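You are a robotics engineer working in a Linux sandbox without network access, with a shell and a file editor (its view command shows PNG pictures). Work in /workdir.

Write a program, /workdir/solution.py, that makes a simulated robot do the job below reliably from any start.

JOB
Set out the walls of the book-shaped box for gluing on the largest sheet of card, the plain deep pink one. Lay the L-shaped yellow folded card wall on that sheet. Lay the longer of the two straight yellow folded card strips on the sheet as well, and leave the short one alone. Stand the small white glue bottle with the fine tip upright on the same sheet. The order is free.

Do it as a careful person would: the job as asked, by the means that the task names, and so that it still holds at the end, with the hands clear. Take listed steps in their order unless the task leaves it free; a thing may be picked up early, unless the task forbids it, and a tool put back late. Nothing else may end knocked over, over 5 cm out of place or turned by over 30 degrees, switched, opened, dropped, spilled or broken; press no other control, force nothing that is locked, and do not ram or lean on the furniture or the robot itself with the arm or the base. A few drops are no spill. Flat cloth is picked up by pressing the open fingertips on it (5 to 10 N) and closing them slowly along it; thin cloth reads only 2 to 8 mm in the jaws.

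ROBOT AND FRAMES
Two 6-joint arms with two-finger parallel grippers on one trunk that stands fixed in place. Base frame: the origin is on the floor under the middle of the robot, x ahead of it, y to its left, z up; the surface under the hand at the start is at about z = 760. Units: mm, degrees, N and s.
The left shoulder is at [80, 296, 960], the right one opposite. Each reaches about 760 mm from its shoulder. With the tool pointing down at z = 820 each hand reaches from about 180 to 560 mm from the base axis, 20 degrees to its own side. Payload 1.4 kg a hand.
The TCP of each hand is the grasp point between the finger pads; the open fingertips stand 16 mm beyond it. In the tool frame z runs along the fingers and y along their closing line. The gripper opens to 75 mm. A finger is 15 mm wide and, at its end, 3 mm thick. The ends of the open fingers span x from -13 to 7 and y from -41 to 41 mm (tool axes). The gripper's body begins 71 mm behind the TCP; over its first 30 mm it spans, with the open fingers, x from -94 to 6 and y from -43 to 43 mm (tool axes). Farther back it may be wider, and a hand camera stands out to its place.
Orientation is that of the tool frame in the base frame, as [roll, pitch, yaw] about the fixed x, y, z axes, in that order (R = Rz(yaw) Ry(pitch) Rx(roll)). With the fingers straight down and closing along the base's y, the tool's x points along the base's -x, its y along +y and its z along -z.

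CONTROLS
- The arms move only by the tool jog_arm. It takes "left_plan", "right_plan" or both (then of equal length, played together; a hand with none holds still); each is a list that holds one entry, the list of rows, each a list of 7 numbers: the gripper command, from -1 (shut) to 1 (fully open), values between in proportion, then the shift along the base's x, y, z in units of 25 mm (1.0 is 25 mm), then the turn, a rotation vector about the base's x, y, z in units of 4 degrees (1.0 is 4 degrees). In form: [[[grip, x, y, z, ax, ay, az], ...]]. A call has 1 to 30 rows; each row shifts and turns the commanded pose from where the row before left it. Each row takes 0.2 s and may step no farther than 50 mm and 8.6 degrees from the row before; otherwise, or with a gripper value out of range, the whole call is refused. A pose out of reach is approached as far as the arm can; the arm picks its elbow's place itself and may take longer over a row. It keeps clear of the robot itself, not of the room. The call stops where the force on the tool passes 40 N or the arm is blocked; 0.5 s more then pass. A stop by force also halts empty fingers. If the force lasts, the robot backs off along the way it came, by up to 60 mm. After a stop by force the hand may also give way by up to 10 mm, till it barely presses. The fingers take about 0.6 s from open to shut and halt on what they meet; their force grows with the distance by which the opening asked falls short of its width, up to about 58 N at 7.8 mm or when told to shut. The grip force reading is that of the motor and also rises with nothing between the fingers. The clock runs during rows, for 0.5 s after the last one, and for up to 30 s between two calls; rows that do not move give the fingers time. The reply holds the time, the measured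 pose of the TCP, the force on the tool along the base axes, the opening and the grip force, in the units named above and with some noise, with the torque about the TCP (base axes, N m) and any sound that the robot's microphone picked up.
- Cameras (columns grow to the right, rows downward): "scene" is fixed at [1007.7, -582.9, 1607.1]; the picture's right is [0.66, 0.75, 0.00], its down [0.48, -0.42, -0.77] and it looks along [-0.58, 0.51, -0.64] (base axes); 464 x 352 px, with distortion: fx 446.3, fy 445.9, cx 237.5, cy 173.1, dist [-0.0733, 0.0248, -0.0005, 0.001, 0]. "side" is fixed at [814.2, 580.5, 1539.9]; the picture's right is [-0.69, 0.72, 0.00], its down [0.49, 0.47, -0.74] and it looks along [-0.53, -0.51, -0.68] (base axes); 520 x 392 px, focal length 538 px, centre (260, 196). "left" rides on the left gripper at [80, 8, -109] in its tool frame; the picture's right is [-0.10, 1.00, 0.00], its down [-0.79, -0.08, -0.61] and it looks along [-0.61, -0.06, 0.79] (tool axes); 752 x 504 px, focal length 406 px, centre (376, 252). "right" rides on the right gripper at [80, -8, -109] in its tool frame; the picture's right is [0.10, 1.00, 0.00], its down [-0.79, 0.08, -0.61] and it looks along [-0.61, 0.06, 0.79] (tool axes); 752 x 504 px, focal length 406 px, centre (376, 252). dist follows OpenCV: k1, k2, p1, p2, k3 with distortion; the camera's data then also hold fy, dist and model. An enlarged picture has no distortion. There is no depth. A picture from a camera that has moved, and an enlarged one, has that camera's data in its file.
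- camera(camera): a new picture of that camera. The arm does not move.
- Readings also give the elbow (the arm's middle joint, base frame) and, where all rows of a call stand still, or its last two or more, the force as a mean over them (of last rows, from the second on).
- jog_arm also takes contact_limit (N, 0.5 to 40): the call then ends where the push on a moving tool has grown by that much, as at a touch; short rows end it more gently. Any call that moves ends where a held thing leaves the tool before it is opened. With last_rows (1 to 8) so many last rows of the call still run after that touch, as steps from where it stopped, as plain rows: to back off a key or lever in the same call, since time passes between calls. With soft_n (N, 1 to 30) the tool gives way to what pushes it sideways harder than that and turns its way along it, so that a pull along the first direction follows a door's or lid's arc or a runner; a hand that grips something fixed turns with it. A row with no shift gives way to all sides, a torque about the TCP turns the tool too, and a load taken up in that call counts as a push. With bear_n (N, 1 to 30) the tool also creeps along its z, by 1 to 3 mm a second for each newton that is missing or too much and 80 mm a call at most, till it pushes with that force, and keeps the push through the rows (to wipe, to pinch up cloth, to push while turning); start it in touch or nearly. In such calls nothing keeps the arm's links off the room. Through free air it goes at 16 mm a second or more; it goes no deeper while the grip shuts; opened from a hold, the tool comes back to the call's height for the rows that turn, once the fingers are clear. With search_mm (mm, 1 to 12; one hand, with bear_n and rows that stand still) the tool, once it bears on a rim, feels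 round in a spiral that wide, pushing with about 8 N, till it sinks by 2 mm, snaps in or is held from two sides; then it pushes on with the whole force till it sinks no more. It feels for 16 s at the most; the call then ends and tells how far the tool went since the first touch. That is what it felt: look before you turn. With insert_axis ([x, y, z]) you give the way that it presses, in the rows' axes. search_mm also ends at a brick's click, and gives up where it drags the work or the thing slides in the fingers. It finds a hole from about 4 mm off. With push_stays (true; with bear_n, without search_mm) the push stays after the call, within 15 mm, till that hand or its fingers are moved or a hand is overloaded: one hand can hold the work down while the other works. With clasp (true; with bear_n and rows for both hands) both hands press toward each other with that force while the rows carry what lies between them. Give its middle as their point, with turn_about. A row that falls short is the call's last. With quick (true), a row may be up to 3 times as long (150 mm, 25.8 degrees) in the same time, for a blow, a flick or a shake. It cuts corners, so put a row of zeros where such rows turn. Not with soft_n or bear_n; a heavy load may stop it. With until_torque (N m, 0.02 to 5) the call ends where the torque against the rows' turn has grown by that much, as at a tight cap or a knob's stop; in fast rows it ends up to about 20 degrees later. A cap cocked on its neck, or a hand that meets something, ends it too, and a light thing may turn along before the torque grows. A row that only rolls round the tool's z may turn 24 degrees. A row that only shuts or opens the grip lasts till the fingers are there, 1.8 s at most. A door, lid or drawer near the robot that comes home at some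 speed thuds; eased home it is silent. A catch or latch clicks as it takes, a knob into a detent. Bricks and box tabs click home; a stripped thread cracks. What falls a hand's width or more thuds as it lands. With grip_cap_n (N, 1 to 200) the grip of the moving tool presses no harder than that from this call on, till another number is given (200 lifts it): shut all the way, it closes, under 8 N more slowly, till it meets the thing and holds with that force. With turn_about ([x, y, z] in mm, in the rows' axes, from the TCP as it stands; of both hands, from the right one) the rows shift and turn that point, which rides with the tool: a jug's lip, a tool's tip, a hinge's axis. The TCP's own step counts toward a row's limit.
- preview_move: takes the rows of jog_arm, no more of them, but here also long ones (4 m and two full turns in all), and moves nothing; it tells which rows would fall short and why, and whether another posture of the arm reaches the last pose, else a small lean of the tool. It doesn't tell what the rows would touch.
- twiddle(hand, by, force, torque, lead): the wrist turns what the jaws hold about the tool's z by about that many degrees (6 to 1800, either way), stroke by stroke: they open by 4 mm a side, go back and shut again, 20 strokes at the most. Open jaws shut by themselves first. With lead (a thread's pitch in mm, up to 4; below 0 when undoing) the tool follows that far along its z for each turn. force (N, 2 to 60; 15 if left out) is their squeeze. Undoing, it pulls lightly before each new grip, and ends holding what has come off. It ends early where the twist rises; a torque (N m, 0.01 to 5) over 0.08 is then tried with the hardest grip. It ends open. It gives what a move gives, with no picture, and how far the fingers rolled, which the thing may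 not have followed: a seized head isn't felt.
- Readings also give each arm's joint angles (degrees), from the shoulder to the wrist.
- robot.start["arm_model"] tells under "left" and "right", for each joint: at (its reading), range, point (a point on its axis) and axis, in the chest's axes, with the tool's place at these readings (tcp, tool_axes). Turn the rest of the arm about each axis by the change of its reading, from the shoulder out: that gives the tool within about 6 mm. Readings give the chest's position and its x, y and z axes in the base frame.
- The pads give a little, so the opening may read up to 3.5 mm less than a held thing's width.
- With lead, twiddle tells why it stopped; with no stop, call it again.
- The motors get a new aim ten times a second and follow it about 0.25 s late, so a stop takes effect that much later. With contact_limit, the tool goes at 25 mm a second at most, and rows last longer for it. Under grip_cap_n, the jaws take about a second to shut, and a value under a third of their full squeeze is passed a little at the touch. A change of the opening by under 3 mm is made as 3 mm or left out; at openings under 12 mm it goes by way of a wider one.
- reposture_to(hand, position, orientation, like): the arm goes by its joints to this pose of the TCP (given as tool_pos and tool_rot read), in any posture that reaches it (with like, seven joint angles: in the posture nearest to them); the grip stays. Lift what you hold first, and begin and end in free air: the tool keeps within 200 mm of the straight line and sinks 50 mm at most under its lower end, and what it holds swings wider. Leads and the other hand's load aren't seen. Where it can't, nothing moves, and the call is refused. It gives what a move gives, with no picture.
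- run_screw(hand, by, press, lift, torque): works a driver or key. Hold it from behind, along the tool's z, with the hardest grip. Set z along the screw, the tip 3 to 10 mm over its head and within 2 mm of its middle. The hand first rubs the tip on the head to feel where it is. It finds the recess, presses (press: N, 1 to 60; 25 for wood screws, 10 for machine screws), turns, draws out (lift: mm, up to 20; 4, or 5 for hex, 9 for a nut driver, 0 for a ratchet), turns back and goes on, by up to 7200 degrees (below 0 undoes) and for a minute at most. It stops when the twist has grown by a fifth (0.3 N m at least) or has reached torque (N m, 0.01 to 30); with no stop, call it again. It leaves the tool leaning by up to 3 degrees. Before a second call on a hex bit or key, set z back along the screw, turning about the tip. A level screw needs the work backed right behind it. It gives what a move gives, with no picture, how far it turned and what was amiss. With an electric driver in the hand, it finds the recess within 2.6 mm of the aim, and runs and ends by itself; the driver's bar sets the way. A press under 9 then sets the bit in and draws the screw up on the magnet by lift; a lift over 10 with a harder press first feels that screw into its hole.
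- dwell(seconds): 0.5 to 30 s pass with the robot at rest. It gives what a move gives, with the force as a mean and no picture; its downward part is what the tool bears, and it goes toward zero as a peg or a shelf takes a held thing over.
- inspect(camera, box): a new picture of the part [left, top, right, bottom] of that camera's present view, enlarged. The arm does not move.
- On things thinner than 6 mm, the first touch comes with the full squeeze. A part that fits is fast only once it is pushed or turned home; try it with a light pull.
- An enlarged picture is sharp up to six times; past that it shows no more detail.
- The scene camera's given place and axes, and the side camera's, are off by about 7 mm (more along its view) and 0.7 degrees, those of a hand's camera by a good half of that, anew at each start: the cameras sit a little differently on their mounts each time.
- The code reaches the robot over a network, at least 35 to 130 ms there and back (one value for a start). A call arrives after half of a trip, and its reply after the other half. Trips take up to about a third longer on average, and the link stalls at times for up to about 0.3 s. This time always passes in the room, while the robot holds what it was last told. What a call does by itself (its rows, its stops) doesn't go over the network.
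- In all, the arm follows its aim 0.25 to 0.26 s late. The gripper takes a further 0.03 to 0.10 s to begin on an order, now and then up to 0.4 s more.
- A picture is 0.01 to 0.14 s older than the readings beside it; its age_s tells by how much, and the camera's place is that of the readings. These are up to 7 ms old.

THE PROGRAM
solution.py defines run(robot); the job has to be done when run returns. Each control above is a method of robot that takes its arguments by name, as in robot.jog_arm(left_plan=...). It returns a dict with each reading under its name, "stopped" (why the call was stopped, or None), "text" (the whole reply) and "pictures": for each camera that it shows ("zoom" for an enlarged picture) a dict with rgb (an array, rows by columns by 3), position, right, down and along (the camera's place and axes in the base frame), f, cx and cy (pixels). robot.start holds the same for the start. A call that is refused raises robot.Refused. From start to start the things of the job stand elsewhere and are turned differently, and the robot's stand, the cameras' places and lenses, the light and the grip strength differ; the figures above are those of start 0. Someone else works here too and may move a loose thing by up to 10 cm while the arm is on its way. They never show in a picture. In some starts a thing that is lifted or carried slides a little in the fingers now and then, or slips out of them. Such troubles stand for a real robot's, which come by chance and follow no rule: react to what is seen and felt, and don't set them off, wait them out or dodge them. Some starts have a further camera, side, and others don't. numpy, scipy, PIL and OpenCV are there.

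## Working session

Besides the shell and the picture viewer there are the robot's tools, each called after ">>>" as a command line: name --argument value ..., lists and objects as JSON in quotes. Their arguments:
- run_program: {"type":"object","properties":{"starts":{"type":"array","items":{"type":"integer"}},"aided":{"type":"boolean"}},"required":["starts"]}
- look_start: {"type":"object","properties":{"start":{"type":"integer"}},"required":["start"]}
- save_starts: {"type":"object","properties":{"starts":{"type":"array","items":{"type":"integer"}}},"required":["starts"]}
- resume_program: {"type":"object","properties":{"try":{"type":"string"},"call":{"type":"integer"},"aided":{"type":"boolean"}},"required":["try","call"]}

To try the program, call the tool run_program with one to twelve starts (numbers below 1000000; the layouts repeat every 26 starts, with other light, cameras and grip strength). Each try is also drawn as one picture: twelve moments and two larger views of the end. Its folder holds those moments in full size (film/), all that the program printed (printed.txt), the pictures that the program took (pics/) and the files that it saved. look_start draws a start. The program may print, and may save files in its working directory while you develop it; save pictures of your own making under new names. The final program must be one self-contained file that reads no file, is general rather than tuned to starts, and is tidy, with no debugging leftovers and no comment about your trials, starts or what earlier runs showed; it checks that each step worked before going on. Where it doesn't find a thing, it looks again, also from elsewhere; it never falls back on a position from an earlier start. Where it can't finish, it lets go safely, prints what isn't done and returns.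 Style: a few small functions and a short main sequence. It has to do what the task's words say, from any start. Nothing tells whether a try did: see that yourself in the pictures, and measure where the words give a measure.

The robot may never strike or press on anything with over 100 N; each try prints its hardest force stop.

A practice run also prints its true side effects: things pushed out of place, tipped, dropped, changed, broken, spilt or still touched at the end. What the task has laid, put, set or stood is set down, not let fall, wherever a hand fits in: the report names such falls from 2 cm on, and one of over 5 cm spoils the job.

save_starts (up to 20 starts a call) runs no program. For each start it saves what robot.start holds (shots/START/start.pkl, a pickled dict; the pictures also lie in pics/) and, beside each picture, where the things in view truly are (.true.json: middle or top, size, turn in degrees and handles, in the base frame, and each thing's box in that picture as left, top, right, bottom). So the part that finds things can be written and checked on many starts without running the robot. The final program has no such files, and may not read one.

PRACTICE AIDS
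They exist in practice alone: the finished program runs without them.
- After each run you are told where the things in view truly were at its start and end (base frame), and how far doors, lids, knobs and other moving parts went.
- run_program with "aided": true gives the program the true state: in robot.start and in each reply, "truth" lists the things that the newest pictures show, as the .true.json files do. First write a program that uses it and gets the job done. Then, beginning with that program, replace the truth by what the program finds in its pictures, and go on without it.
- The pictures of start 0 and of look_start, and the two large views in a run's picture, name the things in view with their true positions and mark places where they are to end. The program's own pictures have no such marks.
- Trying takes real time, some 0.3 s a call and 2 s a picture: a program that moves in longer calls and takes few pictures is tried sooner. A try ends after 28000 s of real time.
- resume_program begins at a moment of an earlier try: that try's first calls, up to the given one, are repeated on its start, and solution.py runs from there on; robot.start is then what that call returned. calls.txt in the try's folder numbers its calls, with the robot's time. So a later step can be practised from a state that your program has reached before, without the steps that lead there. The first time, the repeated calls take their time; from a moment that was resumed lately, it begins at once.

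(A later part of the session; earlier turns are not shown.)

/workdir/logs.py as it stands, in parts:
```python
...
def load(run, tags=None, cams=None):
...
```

View /tmp/ends015.png

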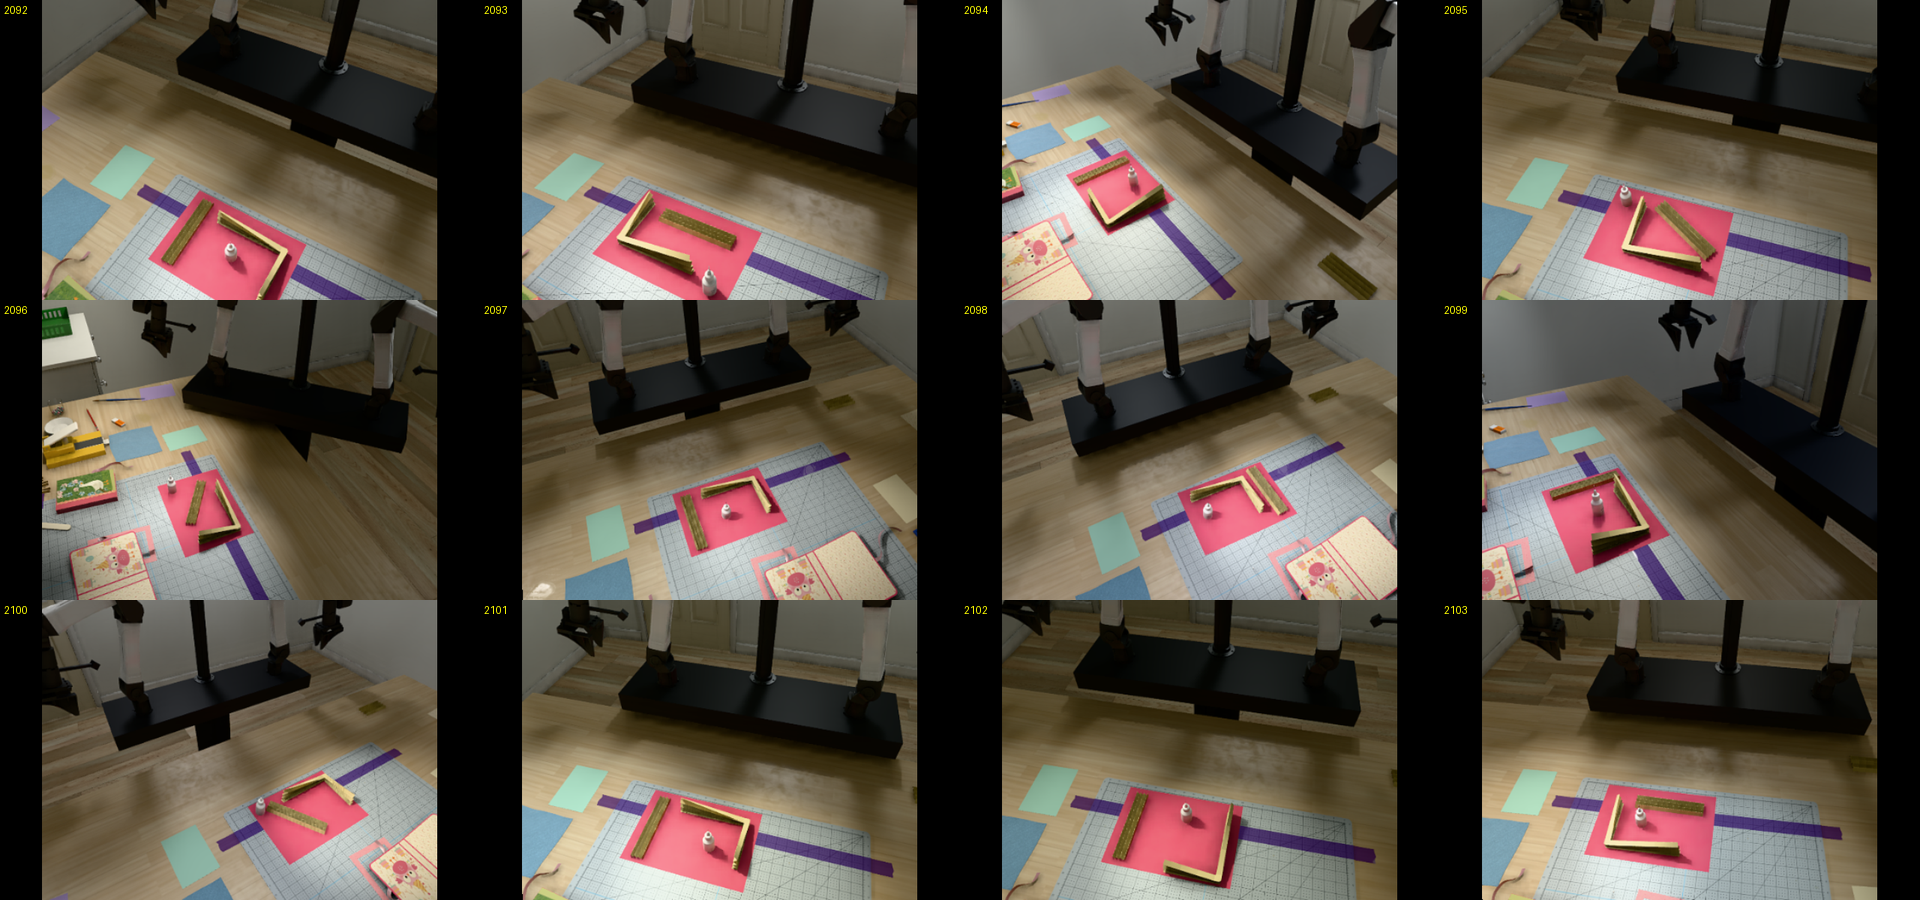

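View /workdir/runs/015_start2099/film.png

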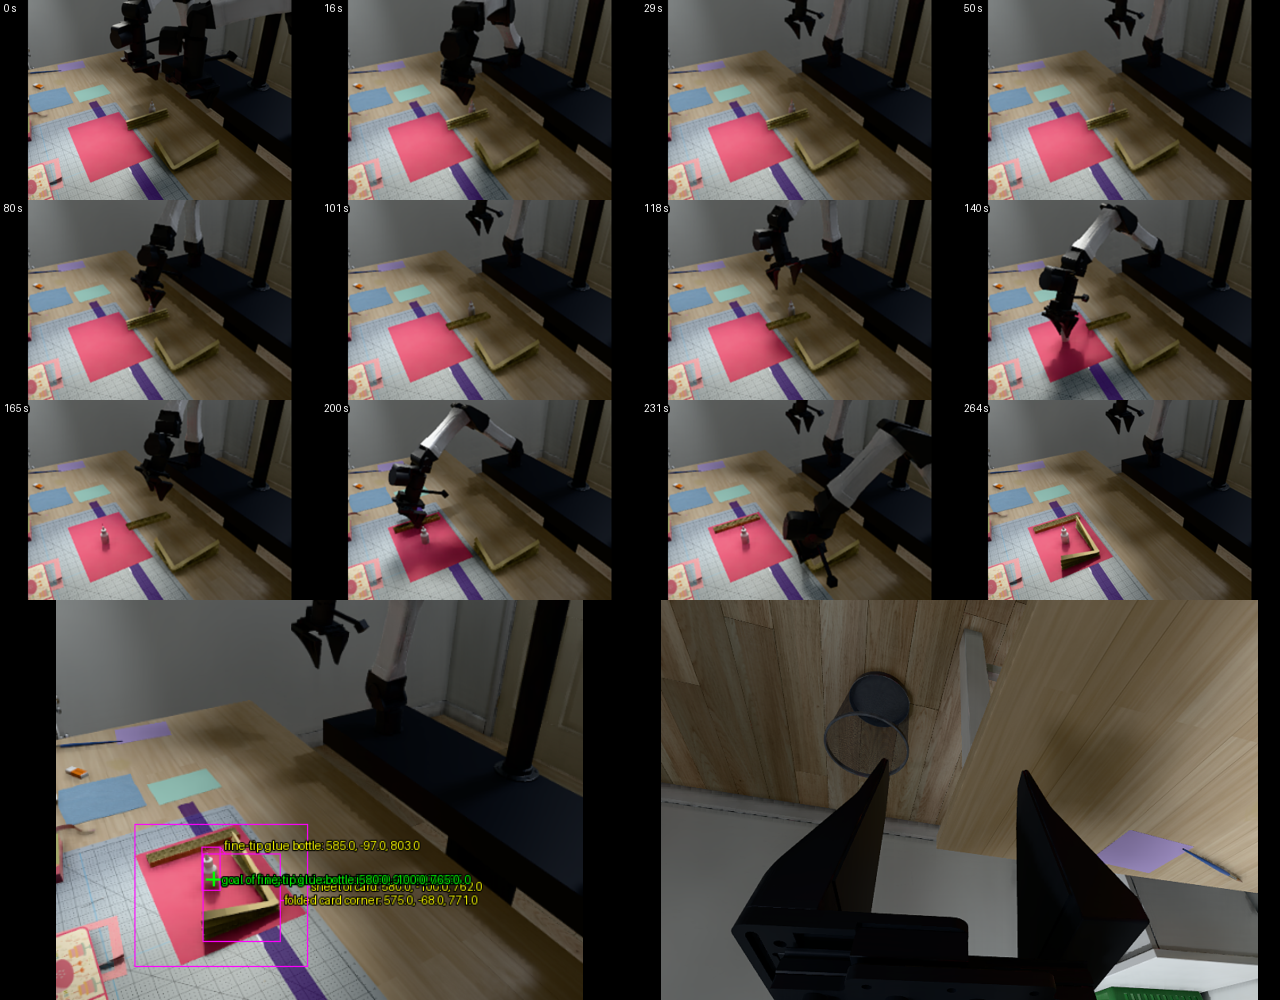

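```bash
cd /workdir && python3 - <<'E'
import json,glob
f=sorted(glob.glob('shots/*/pics/*scene*.true.json')+glob.glob('shots/*/*scene*.true.json'))[0]
d=json.load(open(f))
L=d if isinstance(d,list) else d.get('things',d)
for t in L:
    s=json.dumps(t)
    if any(k in s for k in ('sheet of card','glue bottle','long folded','card corner')): print(s[:300])
E
sed -n 1,420p solution.py
```

```text
{"name": "folded card corner", "centre": [330.0, 368.0, 770.0], "size": [130.0, 181.0, 18.0], "yaw": 125.0, "tilt": 1, "foot_top_z": [760.0, 780.0], "box": [287, 128, 324, 156]}
{"name": "sheet of card", "centre": [530.0, 50.0, 762.0], "size": [210.0, 297.0, 0.0], "yaw": 0.0, "tilt": 0, "foot_top_z": [762.0, 762.0], "box": [226, 181, 364, 284]}
{"name": "long folded card strip", "centre": [356.0, 13.0, 768.0], "size": [165.0, 12.0, 6.0], "yaw": 0.0, "tilt": 92, "foot_top_z": [761.0, 775.0], "box": [220, 180, 262, 213]}
{"name": "fine-tip glue bottle", "centre": [369.0, -58.0, 801.0], "size": [27.0, 27.0, 82.0], "yaw": -161.0, "tilt": 0, "foot_top_z": [760.0, 842.0], "box": [218, 190, 228, 217]}
"""Set out the L-shaped wall, the long strip and the glue bottle on the pink sheet.

Both arms are first calibrated on the edges of the sheet. Then, thing by thing, the desk is
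surveyed, a grasp and a spot are planned, and the thing is moved and looked at again.
Units are mm and degrees. A thing's pose is (x, y, yaw); a hand's pose is (x, y, z, heading,
pitch): the fingers lean by pitch toward the heading and close across it.
"""
from collections import namedtuple
from contextlib import suppress
from copy import copy
from itertools import combinations, permutations, product
from operator import itemgetter

import cv2
import numpy as np
from scipy.optimize import least_squares
from scipy.spatial.transform import Rotation

TABLE = 760.0
SHEET_Z = 762.0
SHEET_HALF = np.array([105.0, 148.5])
UP = np.array([0.0, 0.0, 1.0])
OPEN = 75.0
FINGERTIP = 16.0
TRAVEL_Z = 885.0
ROUNDS = 14
SETBACKS_IN_A_ROW = 5

first = itemgetter(0)


class Trouble(Exception):
    """A step did not work, and the things have to be looked at anew."""


# ---------------------------------------------------------------- geometry

def wrap(angle, period=360.0):
    return (angle + period / 2) % period - period / 2


def unit(yaw):
    a = np.radians(yaw)
    return np.stack([np.cos(a), np.sin(a), 0 * a], -1)


def turn(vector):
    return cv2.Rodrigues(np.radians(vector))[0]


def placed(points, pose):
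    """Points of a thing's own frame in the base frame; poses and points broadcast."""
    pose = np.asarray(pose, float)
    c, s = np.cos(np.radians(pose[..., 2])), np.sin(np.radians(pose[..., 2]))
    x, y = points[..., 0], points[..., 1]
    rest = [points[..., i] for i in range(2, points.shape[-1])]
    return np.stack(np.broadcast_arrays(pose[..., 0] + c * x - s * y, pose[..., 1] + s * x + c * y, *rest), -1)


def relative(points, pose):
    """The inverse of placed, for one pose."""
    shift = np.zeros(points.shape[-1])
    shift[:2] = pose[:2]
    return placed(points - shift, (0, 0, -pose[2]))


def frame(hand):
    """Place and axes of the tool for hand poses."""
    heading, pitch = hand[..., 3], np.radians(hand[..., 4])[..., None]
    ahead, c, s = unit(heading), np.cos(pitch), np.sin(pitch)
    return hand[..., :3], np.stack([-c * ahead - s * UP, unit(heading + 90.0), s * ahead - c * UP], -1)


def box(*values):
    """All points that have one of the given values on each axis."""
    return np.array(list(product(*values)), float)


# ---------------------------------------------------------------- the things

Shape = namedtuple("Shape", [
    "name", "colour",
    "parts",    # convex pieces that make the outline
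    "shaded",   # how many of the first parts may be too shaded to show their colour
    "posts",    # upright cylinders (x, y, height, radius) that fill the thing
    "turns",    # yaws under which it looks the same
    "grasps",   # (x, y, z, heading) of the fingertips
    "pitches",  # leans of the hand for a grasp
    "opening",  # of the jaws before and after the grasp
    "held",     # least and most width in the jaws
    "squeeze",  # grip force
    "release",  # how much higher and more pitched the hand lets go than it took hold
])
Thing = namedtuple("Thing", "shape pose")
PITCHES = np.array([0.0, 10.0, 18.0, 25.0, 31.0, 37.0])


def apart(things, left_out):
    """The things other than those left out."""
    names = [thing.shape.name for thing in left_out]
    return [thing for thing in things if thing.shape.name not in names]


def is_round(shape):
    return len(shape.turns) > 2


def row_of(start, end, count):
    return np.linspace(np.array(start, float), np.array(end, float), count)


def wall_shape():
    """The pleated L, whose two legs rise from the corner to their ends."""
    parts = [np.vstack([box((-64, -53), [89], (0, 18)), box((-64, -53), [-89], (0, 51))]),
             np.vstack([box([-64], (78, 89), (0, 18)), box([64], (78, 89), (0, 47))])]
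    posts = np.vstack([row_of((-58, 83, 21, 9), (-58, -84, 56, 9), 12), row_of((-43, 83, 25, 9), (59, 83, 50, 9), 8)])
    grasps = [(-58.5, y, 4, heading) for y in (45, 25, 5, -15) for heading in (90, -90)]
    grasps += [(x, 83.5, 4, heading) for x in (-20, 0) for heading in (0, 180)]
    return Shape("L-shaped wall", "card", parts, 0, posts, [0], np.array(grasps), PITCHES,
                 opening=40, held=(6, 20), squeeze=6, release=(2, 0))


def strip_shape(lean):
    """The pleated strip, lying flat or leaning on something by one of its long sides."""
    section = placed(box((-17, 17), (-6, 6)), (0, 0, lean))
    section[:, 1] -= section[:, 1].min()
    body = np.array([(x, y, z) for x in (-85, 85) for y, z in section])
    posts = np.vstack([row_of((-80, y, z, 8), (80, y, z, 8), 12) for y, z in ((-11, 13), (11, body[:, 2].max() + 1))])
    grasps = box(range(-60, 61, 15), [0], [2.5], [0, 180] if lean else [0])
    return Shape("long strip", "card", [body], 0, posts, [0] if lean else [0, 180], grasps, PITCHES,
                 opening=62, held=(0.4, 26), squeeze=6, release=(3.5, 0))


def short_strip_shape():
    posts = np.vstack([row_of((-48, y, 12, 11), (48, y, 12, 11), 6) for y in (-19, 0, 19)])
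    return STRIP._replace(name="short strip", parts=[box((-56, 56), (-28, 28), (0, 9))], posts=posts)


def bottle_shape():
    profile = [[(12, 0), (13, 2), (13, 30)], [(13, 30), (13, 40), (12, 45), (8, 49)],
               [(8, 48), (8, 59)], [(4, 59), (2, 71)]]
    parts = [np.vstack([unit(np.arange(0, 360, 22.5)) * radius + z * UP for radius, z in piece]) for piece in profile]
    posts = np.array([(0, 0, 47, 14), (0, 0, 61, 9), (0, 0, 83, 4)], float)
    return Shape("glue bottle", "white", parts, 1, posts, range(0, 360, 15), box([0], [0], [17], [0]), PITCHES,
                 opening=56, held=(20, 31), squeeze=10, release=(0, 0))


def fallen_bottle_shape():
    """The bottle on its side, with its tip along x."""
    parts = [part[:, ::-1] + (-25, 0, 13) for part in BOTTLE.parts]
    posts = np.vstack([row_of((-14, 0, 27, 14), (12, 0, 27, 14), 3), row_of((28, 0, 22, 9), (54, 0, 15, 4), 3)])
    return BOTTLE._replace(parts=parts, shaded=0, posts=posts, turns=[0], grasps=box([0], [0], [3], [0, 180]))


WALL, STRIP, LEANING_STRIP, BOTTLE = wall_shape(), strip_shape(0), strip_shape(52), bottle_shape()
SHORT_STRIP, FALLEN_BOTTLE = short_strip_shape(), fallen_bottle_shape()
RISING_BOTTLE = FALLEN_BOTTLE._replace(grasps=box([0], [0], [3], [180]), pitches=np.array([44.0]), release=(6, -85))
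WAYS_TO_LIE = [[WALL], [STRIP, LEANING_STRIP], [BOTTLE, FALLEN_BOTTLE]]


# ---------------------------------------------------------------- the arms

class Kinematics:
    """Closed-form joint angles of one arm, with the sizes from the robot's own model."""

    def __init__(self, model, chest):
        point, tcp = np.array(model["point"]) + chest, np.array(model["tcp"]) + chest
        axes = np.array(model["tool_axes"]).T
        self.base = np.array([*point[0][:2], point[1][2]])
        self.offset = np.linalg.norm(point[1] - self.base)
        wrist = point[6] + axes[:, 2] * ((point[5] - point[6]) @ axes[:, 2])
        self.wrist = (wrist - tcp) @ axes
        self.links = [np.linalg.norm(v) for v in (point[3] - point[1], point[4] - point[3], wrist - point[4])]
        used = [0, 1, 3, 4, 5, 6]
        angles, _, pivots, _ = self.solve(tcp, axes)
        self.sign = np.sign((np.array(model["axis"])[used] * pivots).sum(1))
        self.zero = np.array(model["at"])[used] - self.sign * angles
        self.range = np.array(model["range"])[used]

    def solve(self, place, axes):
        """Angles, points and axes of the six joints, and the reach that is left over."""
        upper, fore, last = self.links
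        wrist, z = place + axes @ self.wrist, axes[..., 2]
        rel = wrist - self.base
        yaw = np.arctan2(rel[..., 1], rel[..., 0])
        out, side = unit(np.degrees(yaw)), unit(np.degrees(yaw) + 90.0)

        def along(angle):
            return out * np.sin(angle)[..., None] + UP * np.cos(angle)[..., None]

        tip = np.arctan2((z * out).sum(-1), z[..., 2])
        r, h = (rel * out).sum(-1) - self.offset - last * np.sin(tip), rel[..., 2] - last * np.cos(tip)
        span = np.hypot(r, h)
        lift = np.arctan2(r, h) - np.arccos(np.clip((upper**2 + span**2 - fore**2) / (2 * upper * span), -1, 1))
        bend = np.arccos(np.clip((span**2 - upper**2 - fore**2) / (2 * upper * fore), -1, 1))
        swing = np.arcsin(np.clip((z * side).sum(-1), -1, 1))
        pivot = along(tip - np.pi / 2)
        roll = np.arctan2(-(pivot * axes[..., 1]).sum(-1), (pivot * axes[..., 0]).sum(-1))
        angles = np.degrees(np.stack([yaw, lift, bend, tip - lift - bend, swing, roll], -1))
        shoulder = self.base + self.offset * out
        points = [self.base, shoulder, shoulder + upper * along(lift), wrist - last * along(tip), wrist, wrist]
        return angles, points, [UP, side, side, side, pivot, z], upper + fore - span

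    def room(self, hand):
        """How far hand poses are from the arm's limits; below zero they are not to be used."""
        angles, _, _, slack = self.solve(*frame(hand))
        middle = self.range.mean(1)
        beyond = np.abs(wrap(self.sign * angles + self.zero - middle)) - (self.range[:, 1] - middle)
        return np.minimum(-beyond.max(-1) - 10.0, slack - 12.0)

    def drawn_in(self, hand):
        """The pose, brought toward the arm's base as far as it takes to keep the elbow bent."""
        inward = np.append(self.base[:2] - hand[:2], np.zeros(3))
        poses = hand + np.linspace(0, 0.4, 81)[:, None] * inward
        return poses[np.argmax(self.solve(*frame(poses))[3] > 10)]

    def path(self, start, end, fractions):
        """Hand poses between two others, sweeping round the arm's base."""
        def polar(hand):
            x, y = hand[..., 0] - self.base[0], hand[..., 1] - self.base[1]
            bearing = np.degrees(np.arctan2(y, x))
            return np.stack([np.hypot(x, y), bearing, hand[..., 2], wrap(hand[..., 3] - bearing), hand[..., 4]], -1)
        a, b = polar(start)[..., None, :], polar(end)[..., None, :]
        radius, bearing, z, heading, pitch = np.moveaxis(a + (b - a) * fractions[:, None], -1, 0)
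        x, y, _ = np.moveaxis(self.base + radius[..., None] * unit(bearing), -1, 0)
        return np.stack([x, y, z, heading + bearing, pitch], -1)


def bent(place, axes, points, pivots, offsets):
    """The tool's place and axes for six offsets of the joints and three of the arm's base."""
    for point, pivot, offset in zip(points[::-1], pivots[::-1], offsets[5::-1]):
        rotation = turn(pivot * offset)
        place, axes = point + rotation @ (place - point), rotation @ axes
    return place + offsets[6:], axes


class Arm:
    """Moves one hand to true poses, allowing for the calibrated joint offsets."""

    def __init__(self, rig, side):
        self.rig, self.side = rig, side
        self.kin = Kinematics(rig.reply["arm_model"][side], np.array(rig.reply["chest position"]))
        self.outward = np.sign(self.kin.base[1])
        self.offsets = np.zeros(9)
        self.opening = OPEN

    @property
    def width(self):
        return self.rig.reply[self.side + "_width"]

    def reading(self):
        angles = self.rig.reply[self.side + "_tool_rot"]
        axes = Rotation.from_euler("xyz", angles, degrees=True).as_matrix()
        return np.array(self.rig.reply[self.side + "_tool_pos"]), axes

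    def calibrate(self, angles, error):
        """Takes the joints' offsets, and the error that remains in the middle of the workspace."""
        middle = frame(np.array([350.0, 200 * self.outward, 850, 0, 0]))
        self.offsets = np.append(angles, np.zeros(3))
        self.offsets[6:] = middle[0] + error - self.true_frame(middle)[0]

    def true_frame(self, reading=None):
        reading = reading or self.reading()
        return bent(*reading, *self.kin.solve(*reading)[1:3], self.offsets)

    def hand(self):
        place, axes = self.true_frame()
        heading = np.degrees(np.arctan2(-axes[0, 1], axes[1, 1]))
        return np.array([*place, heading, np.degrees(np.arctan2(-axes[2, 0], -axes[2, 2]))])

    def reading_for(self, hand):
        place, axes = want = frame(hand)
        for _ in range(3):
            got = self.true_frame((place, axes))
            place, axes = place + want[0] - got[0], want[1] @ got[1].T @ axes
        return place, axes

    def jog(self, rows, **options):
        """Plays rows of (shift, turn); tells why they were stopped, if they were."""
        grip = 2 * self.opening / OPEN - 1
        rows = [[grip, *(np.array(row[:3]) / 25), *(np.array(row[3:]) / 4)] for row in rows]
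        for at in range(0, len(rows), 30):
            plan = {self.side + "_plan": [np.round(rows[at:at + 30], 4).tolist()]}
            self.rig.reply = self.rig.robot.jog_arm(**plan, **options)
            if self.rig.reply["stopped"]:
                return self.rig.reply["stopped"]
        return None

    def move(self, target, step=30.0):
        """Goes to a pose, starting and stopping gently, at about step mm a row."""
        start = self.hand()
        change = np.diff(self.kin.path(start, target, np.linspace(0, 1, 9)), axis=0) * (1, 1, 1, 6, 6)
        length = 8 * max(np.linalg.norm(part, axis=1).max() for part in (change[:, :3], change[:, 3:]))
        count = int(length / step) + 1 + 2 * (length > step)
        speed = np.minimum(np.minimum(np.arange(count), np.arange(count)[::-1]) + 1, 3)
        poses = self.kin.path(start, target, np.cumsum(speed) / speed.sum())
        frames = [self.reading()] + [self.reading_for(pose) for pose in poses]
        rows = [[*(q - p), *Rotation.from_matrix(b @ a.T).as_rotvec(degrees=True)]
                for (p, a), (q, b) in zip(frames, frames[1:])]
        stopped = self.jog(rows)
        if stopped:
            raise Trouble(f"the {self.side} hand was stopped: {stopped}")

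    def reach(self, target, step=30.0, tolerance=1.5):
        """Goes to a pose and takes up what the soft joints leave short."""
        for _ in range(4):
            self.move(target, step)
            if np.linalg.norm(self.hand()[:3] - target[:3]) < tolerance:
                break

    def grip(self, opening, rows=1, **options):
        """Changes the opening, in as many steps as there are rows."""
        openings = np.linspace(self.width, opening, rows + 1)[1:].clip(0, OPEN)
        plan = [[2 * value / OPEN - 1, 0, 0, 0, 0, 0, 0] for value in [*openings, opening]]
        self.opening = opening
        self.rig.reply = self.rig.robot.jog_arm(**{self.side + "_plan": [plan]}, **options)

    def rise(self, z, step=30.0):
        hand = self.hand()
        if hand[2] < z - 5:
            self.move(self.kin.drawn_in(np.array([*hand[:2], z, *hand[3:]])), step)

    def park(self):
        """Swings out to the side, clear of the desk's things and of the cameras' view."""
        target = np.array([*(self.kin.base + 215 * unit(80 * self.outward))[:2], 970, 80 * self.outward, 10])
        if np.linalg.norm(self.hand()[:3] - target[:3]) > 30:
            self.rise(TRAVEL_Z)
            self.move(target, 38.0)


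# ---------------------------------------------------------------- pictures

class View:
    """A picture, the pose of its camera, and what the robot itself hides in it."""

    def __init__(self, camera, picture, arm=None):
        self.camera, self.f = camera, picture["f"]
        self.tool = arm and arm.reading()
        self.joints = arm and arm.kin.solve(*self.tool)[1:3]
        self.centre = np.array([picture["cx"], picture["cy"]])
        self.given = np.array(picture["position"]), np.array([picture[k] for k in ("right", "down", "along")]).T
        self.eye, self.axes = self.given
        self.rgb = np.ascontiguousarray(picture["rgb"])
        if "dist" in picture:
            lens = np.array([[self.f, 0, picture["cx"]], [0, picture.get("fy", self.f), picture["cy"]], [0, 0, 1]])
            self.rgb = cv2.undistort(self.rgb, lens, np.array(picture["dist"], float))
        self.size = np.array(self.rgb.shape[1::-1])
        self.open = np.ones(self.rgb.shape[:2], np.uint8)
        self.smooth = cv2.GaussianBlur(self.rgb.astype(np.float32), (0, 0), 1.2)
        r, g, b = cv2.split(self.smooth)
        self.hue = np.degrees(np.arctan2(np.sqrt(3) * (g - b), 2 * r - g - b))
        self.value = self.smooth.max(-1)
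        self.saturation = (self.value - self.smooth.min(-1)) / (self.value + 3)

    def aim(self, mount, offsets=None):
        """Corrects the camera's pose for its seat on the mount and for the joint offsets."""
        eye, axes = self.given
        self.eye, self.axes = eye + axes @ mount[:3], axes @ turn(mount[3:])
        if self.joints:
            self.eye, self.axes = bent(self.eye, self.axes, *self.joints, offsets)

    def project(self, points):
        local = (points - self.eye) @ self.axes
        return self.centre + self.f * local[..., :2] / np.maximum(local[..., 2:], 5.0)

    def ground(self, pixels, z=TABLE):
        """Where the rays through pixels meet the level z."""
        flat = (pixels - self.centre) / self.f
        rays = flat @ self.axes[:, :2].T + self.axes[:, 2]
        return self.eye + rays * ((z - self.eye[2]) / np.minimum(rays[..., 2:], -0.02))

    def hide(self, points, margin):
        """Marks the outline of a convex piece of the robot as hidden."""
        ahead = points[(points - self.eye) @ self.axes[:, 2] > 20]
        if len(ahead) > 2:
            hull = cv2.convexHull(self.project(ahead).clip(-5000, 5000).astype(np.int32))
            cv2.fillConvexPoly(self.open, hull, 0)
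            cv2.polylines(self.open, [hull], True, 0, margin)


def hand_pieces(width):
    """Convex pieces of the gripper in the tool frame."""
    inner = width / 2
    finger = np.vstack([box((-13, 6), (inner, inner + 3), [FINGERTIP]), box([6], [inner + 18], [-45]),
                        box((-94, 6), (inner, inner + 22), [-64])])
    return [finger, finger * (1, -1, 1), box((-94, 6), (-60, 60), (-62, -100))]


def arm_pieces(arm):
    """Convex pieces round the links of an arm, in the base frame."""
    place, axes = arm.true_frame()
    _, shoulder, elbow, fore, wrist, _ = arm.kin.solve(place, axes)[1]
    ball = np.vstack([np.eye(3), -np.eye(3), box((-1, 1), (-1, 1), (-1, 1)) / np.sqrt(3)])
    palm, lens = place + axes @ (-44, 0, -100), place + axes @ (84, 0, -114)
    links = [(shoulder - 80 * UP, shoulder, 60), (shoulder, elbow, 55), (elbow, fore, 70), (fore, wrist, 85),
             (wrist, palm, 45), (palm, lens, 25)]
    return [np.vstack([a + radius * ball, b + radius * ball]) for a, b, radius in links]


PLATFORM = box((-100, 185), (-435, 435), (800, 880))


class Rig:
    """The robot with its latest readings and its calibration."""

    def __init__(self, robot):
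        self.robot, self.reply = robot, robot.start
        self.arms = {side: Arm(self, side) for side in ("right", "left")}
        self.mounts = {camera: np.zeros(6) for camera in robot.start["pictures"]}
        self.first = {camera: self.view(camera, picture) for camera, picture in robot.start["pictures"].items()}
        self.fixed = [camera for camera in self.first if camera not in self.arms]

    def view(self, camera, picture):
        own = self.arms.get(camera)
        view = View(camera, picture, own)
        self.aim(view)
        view.hide(PLATFORM, 1)
        for arm in self.arms.values():
            place, axes = arm.true_frame()
            for piece in hand_pieces(arm.width):
```

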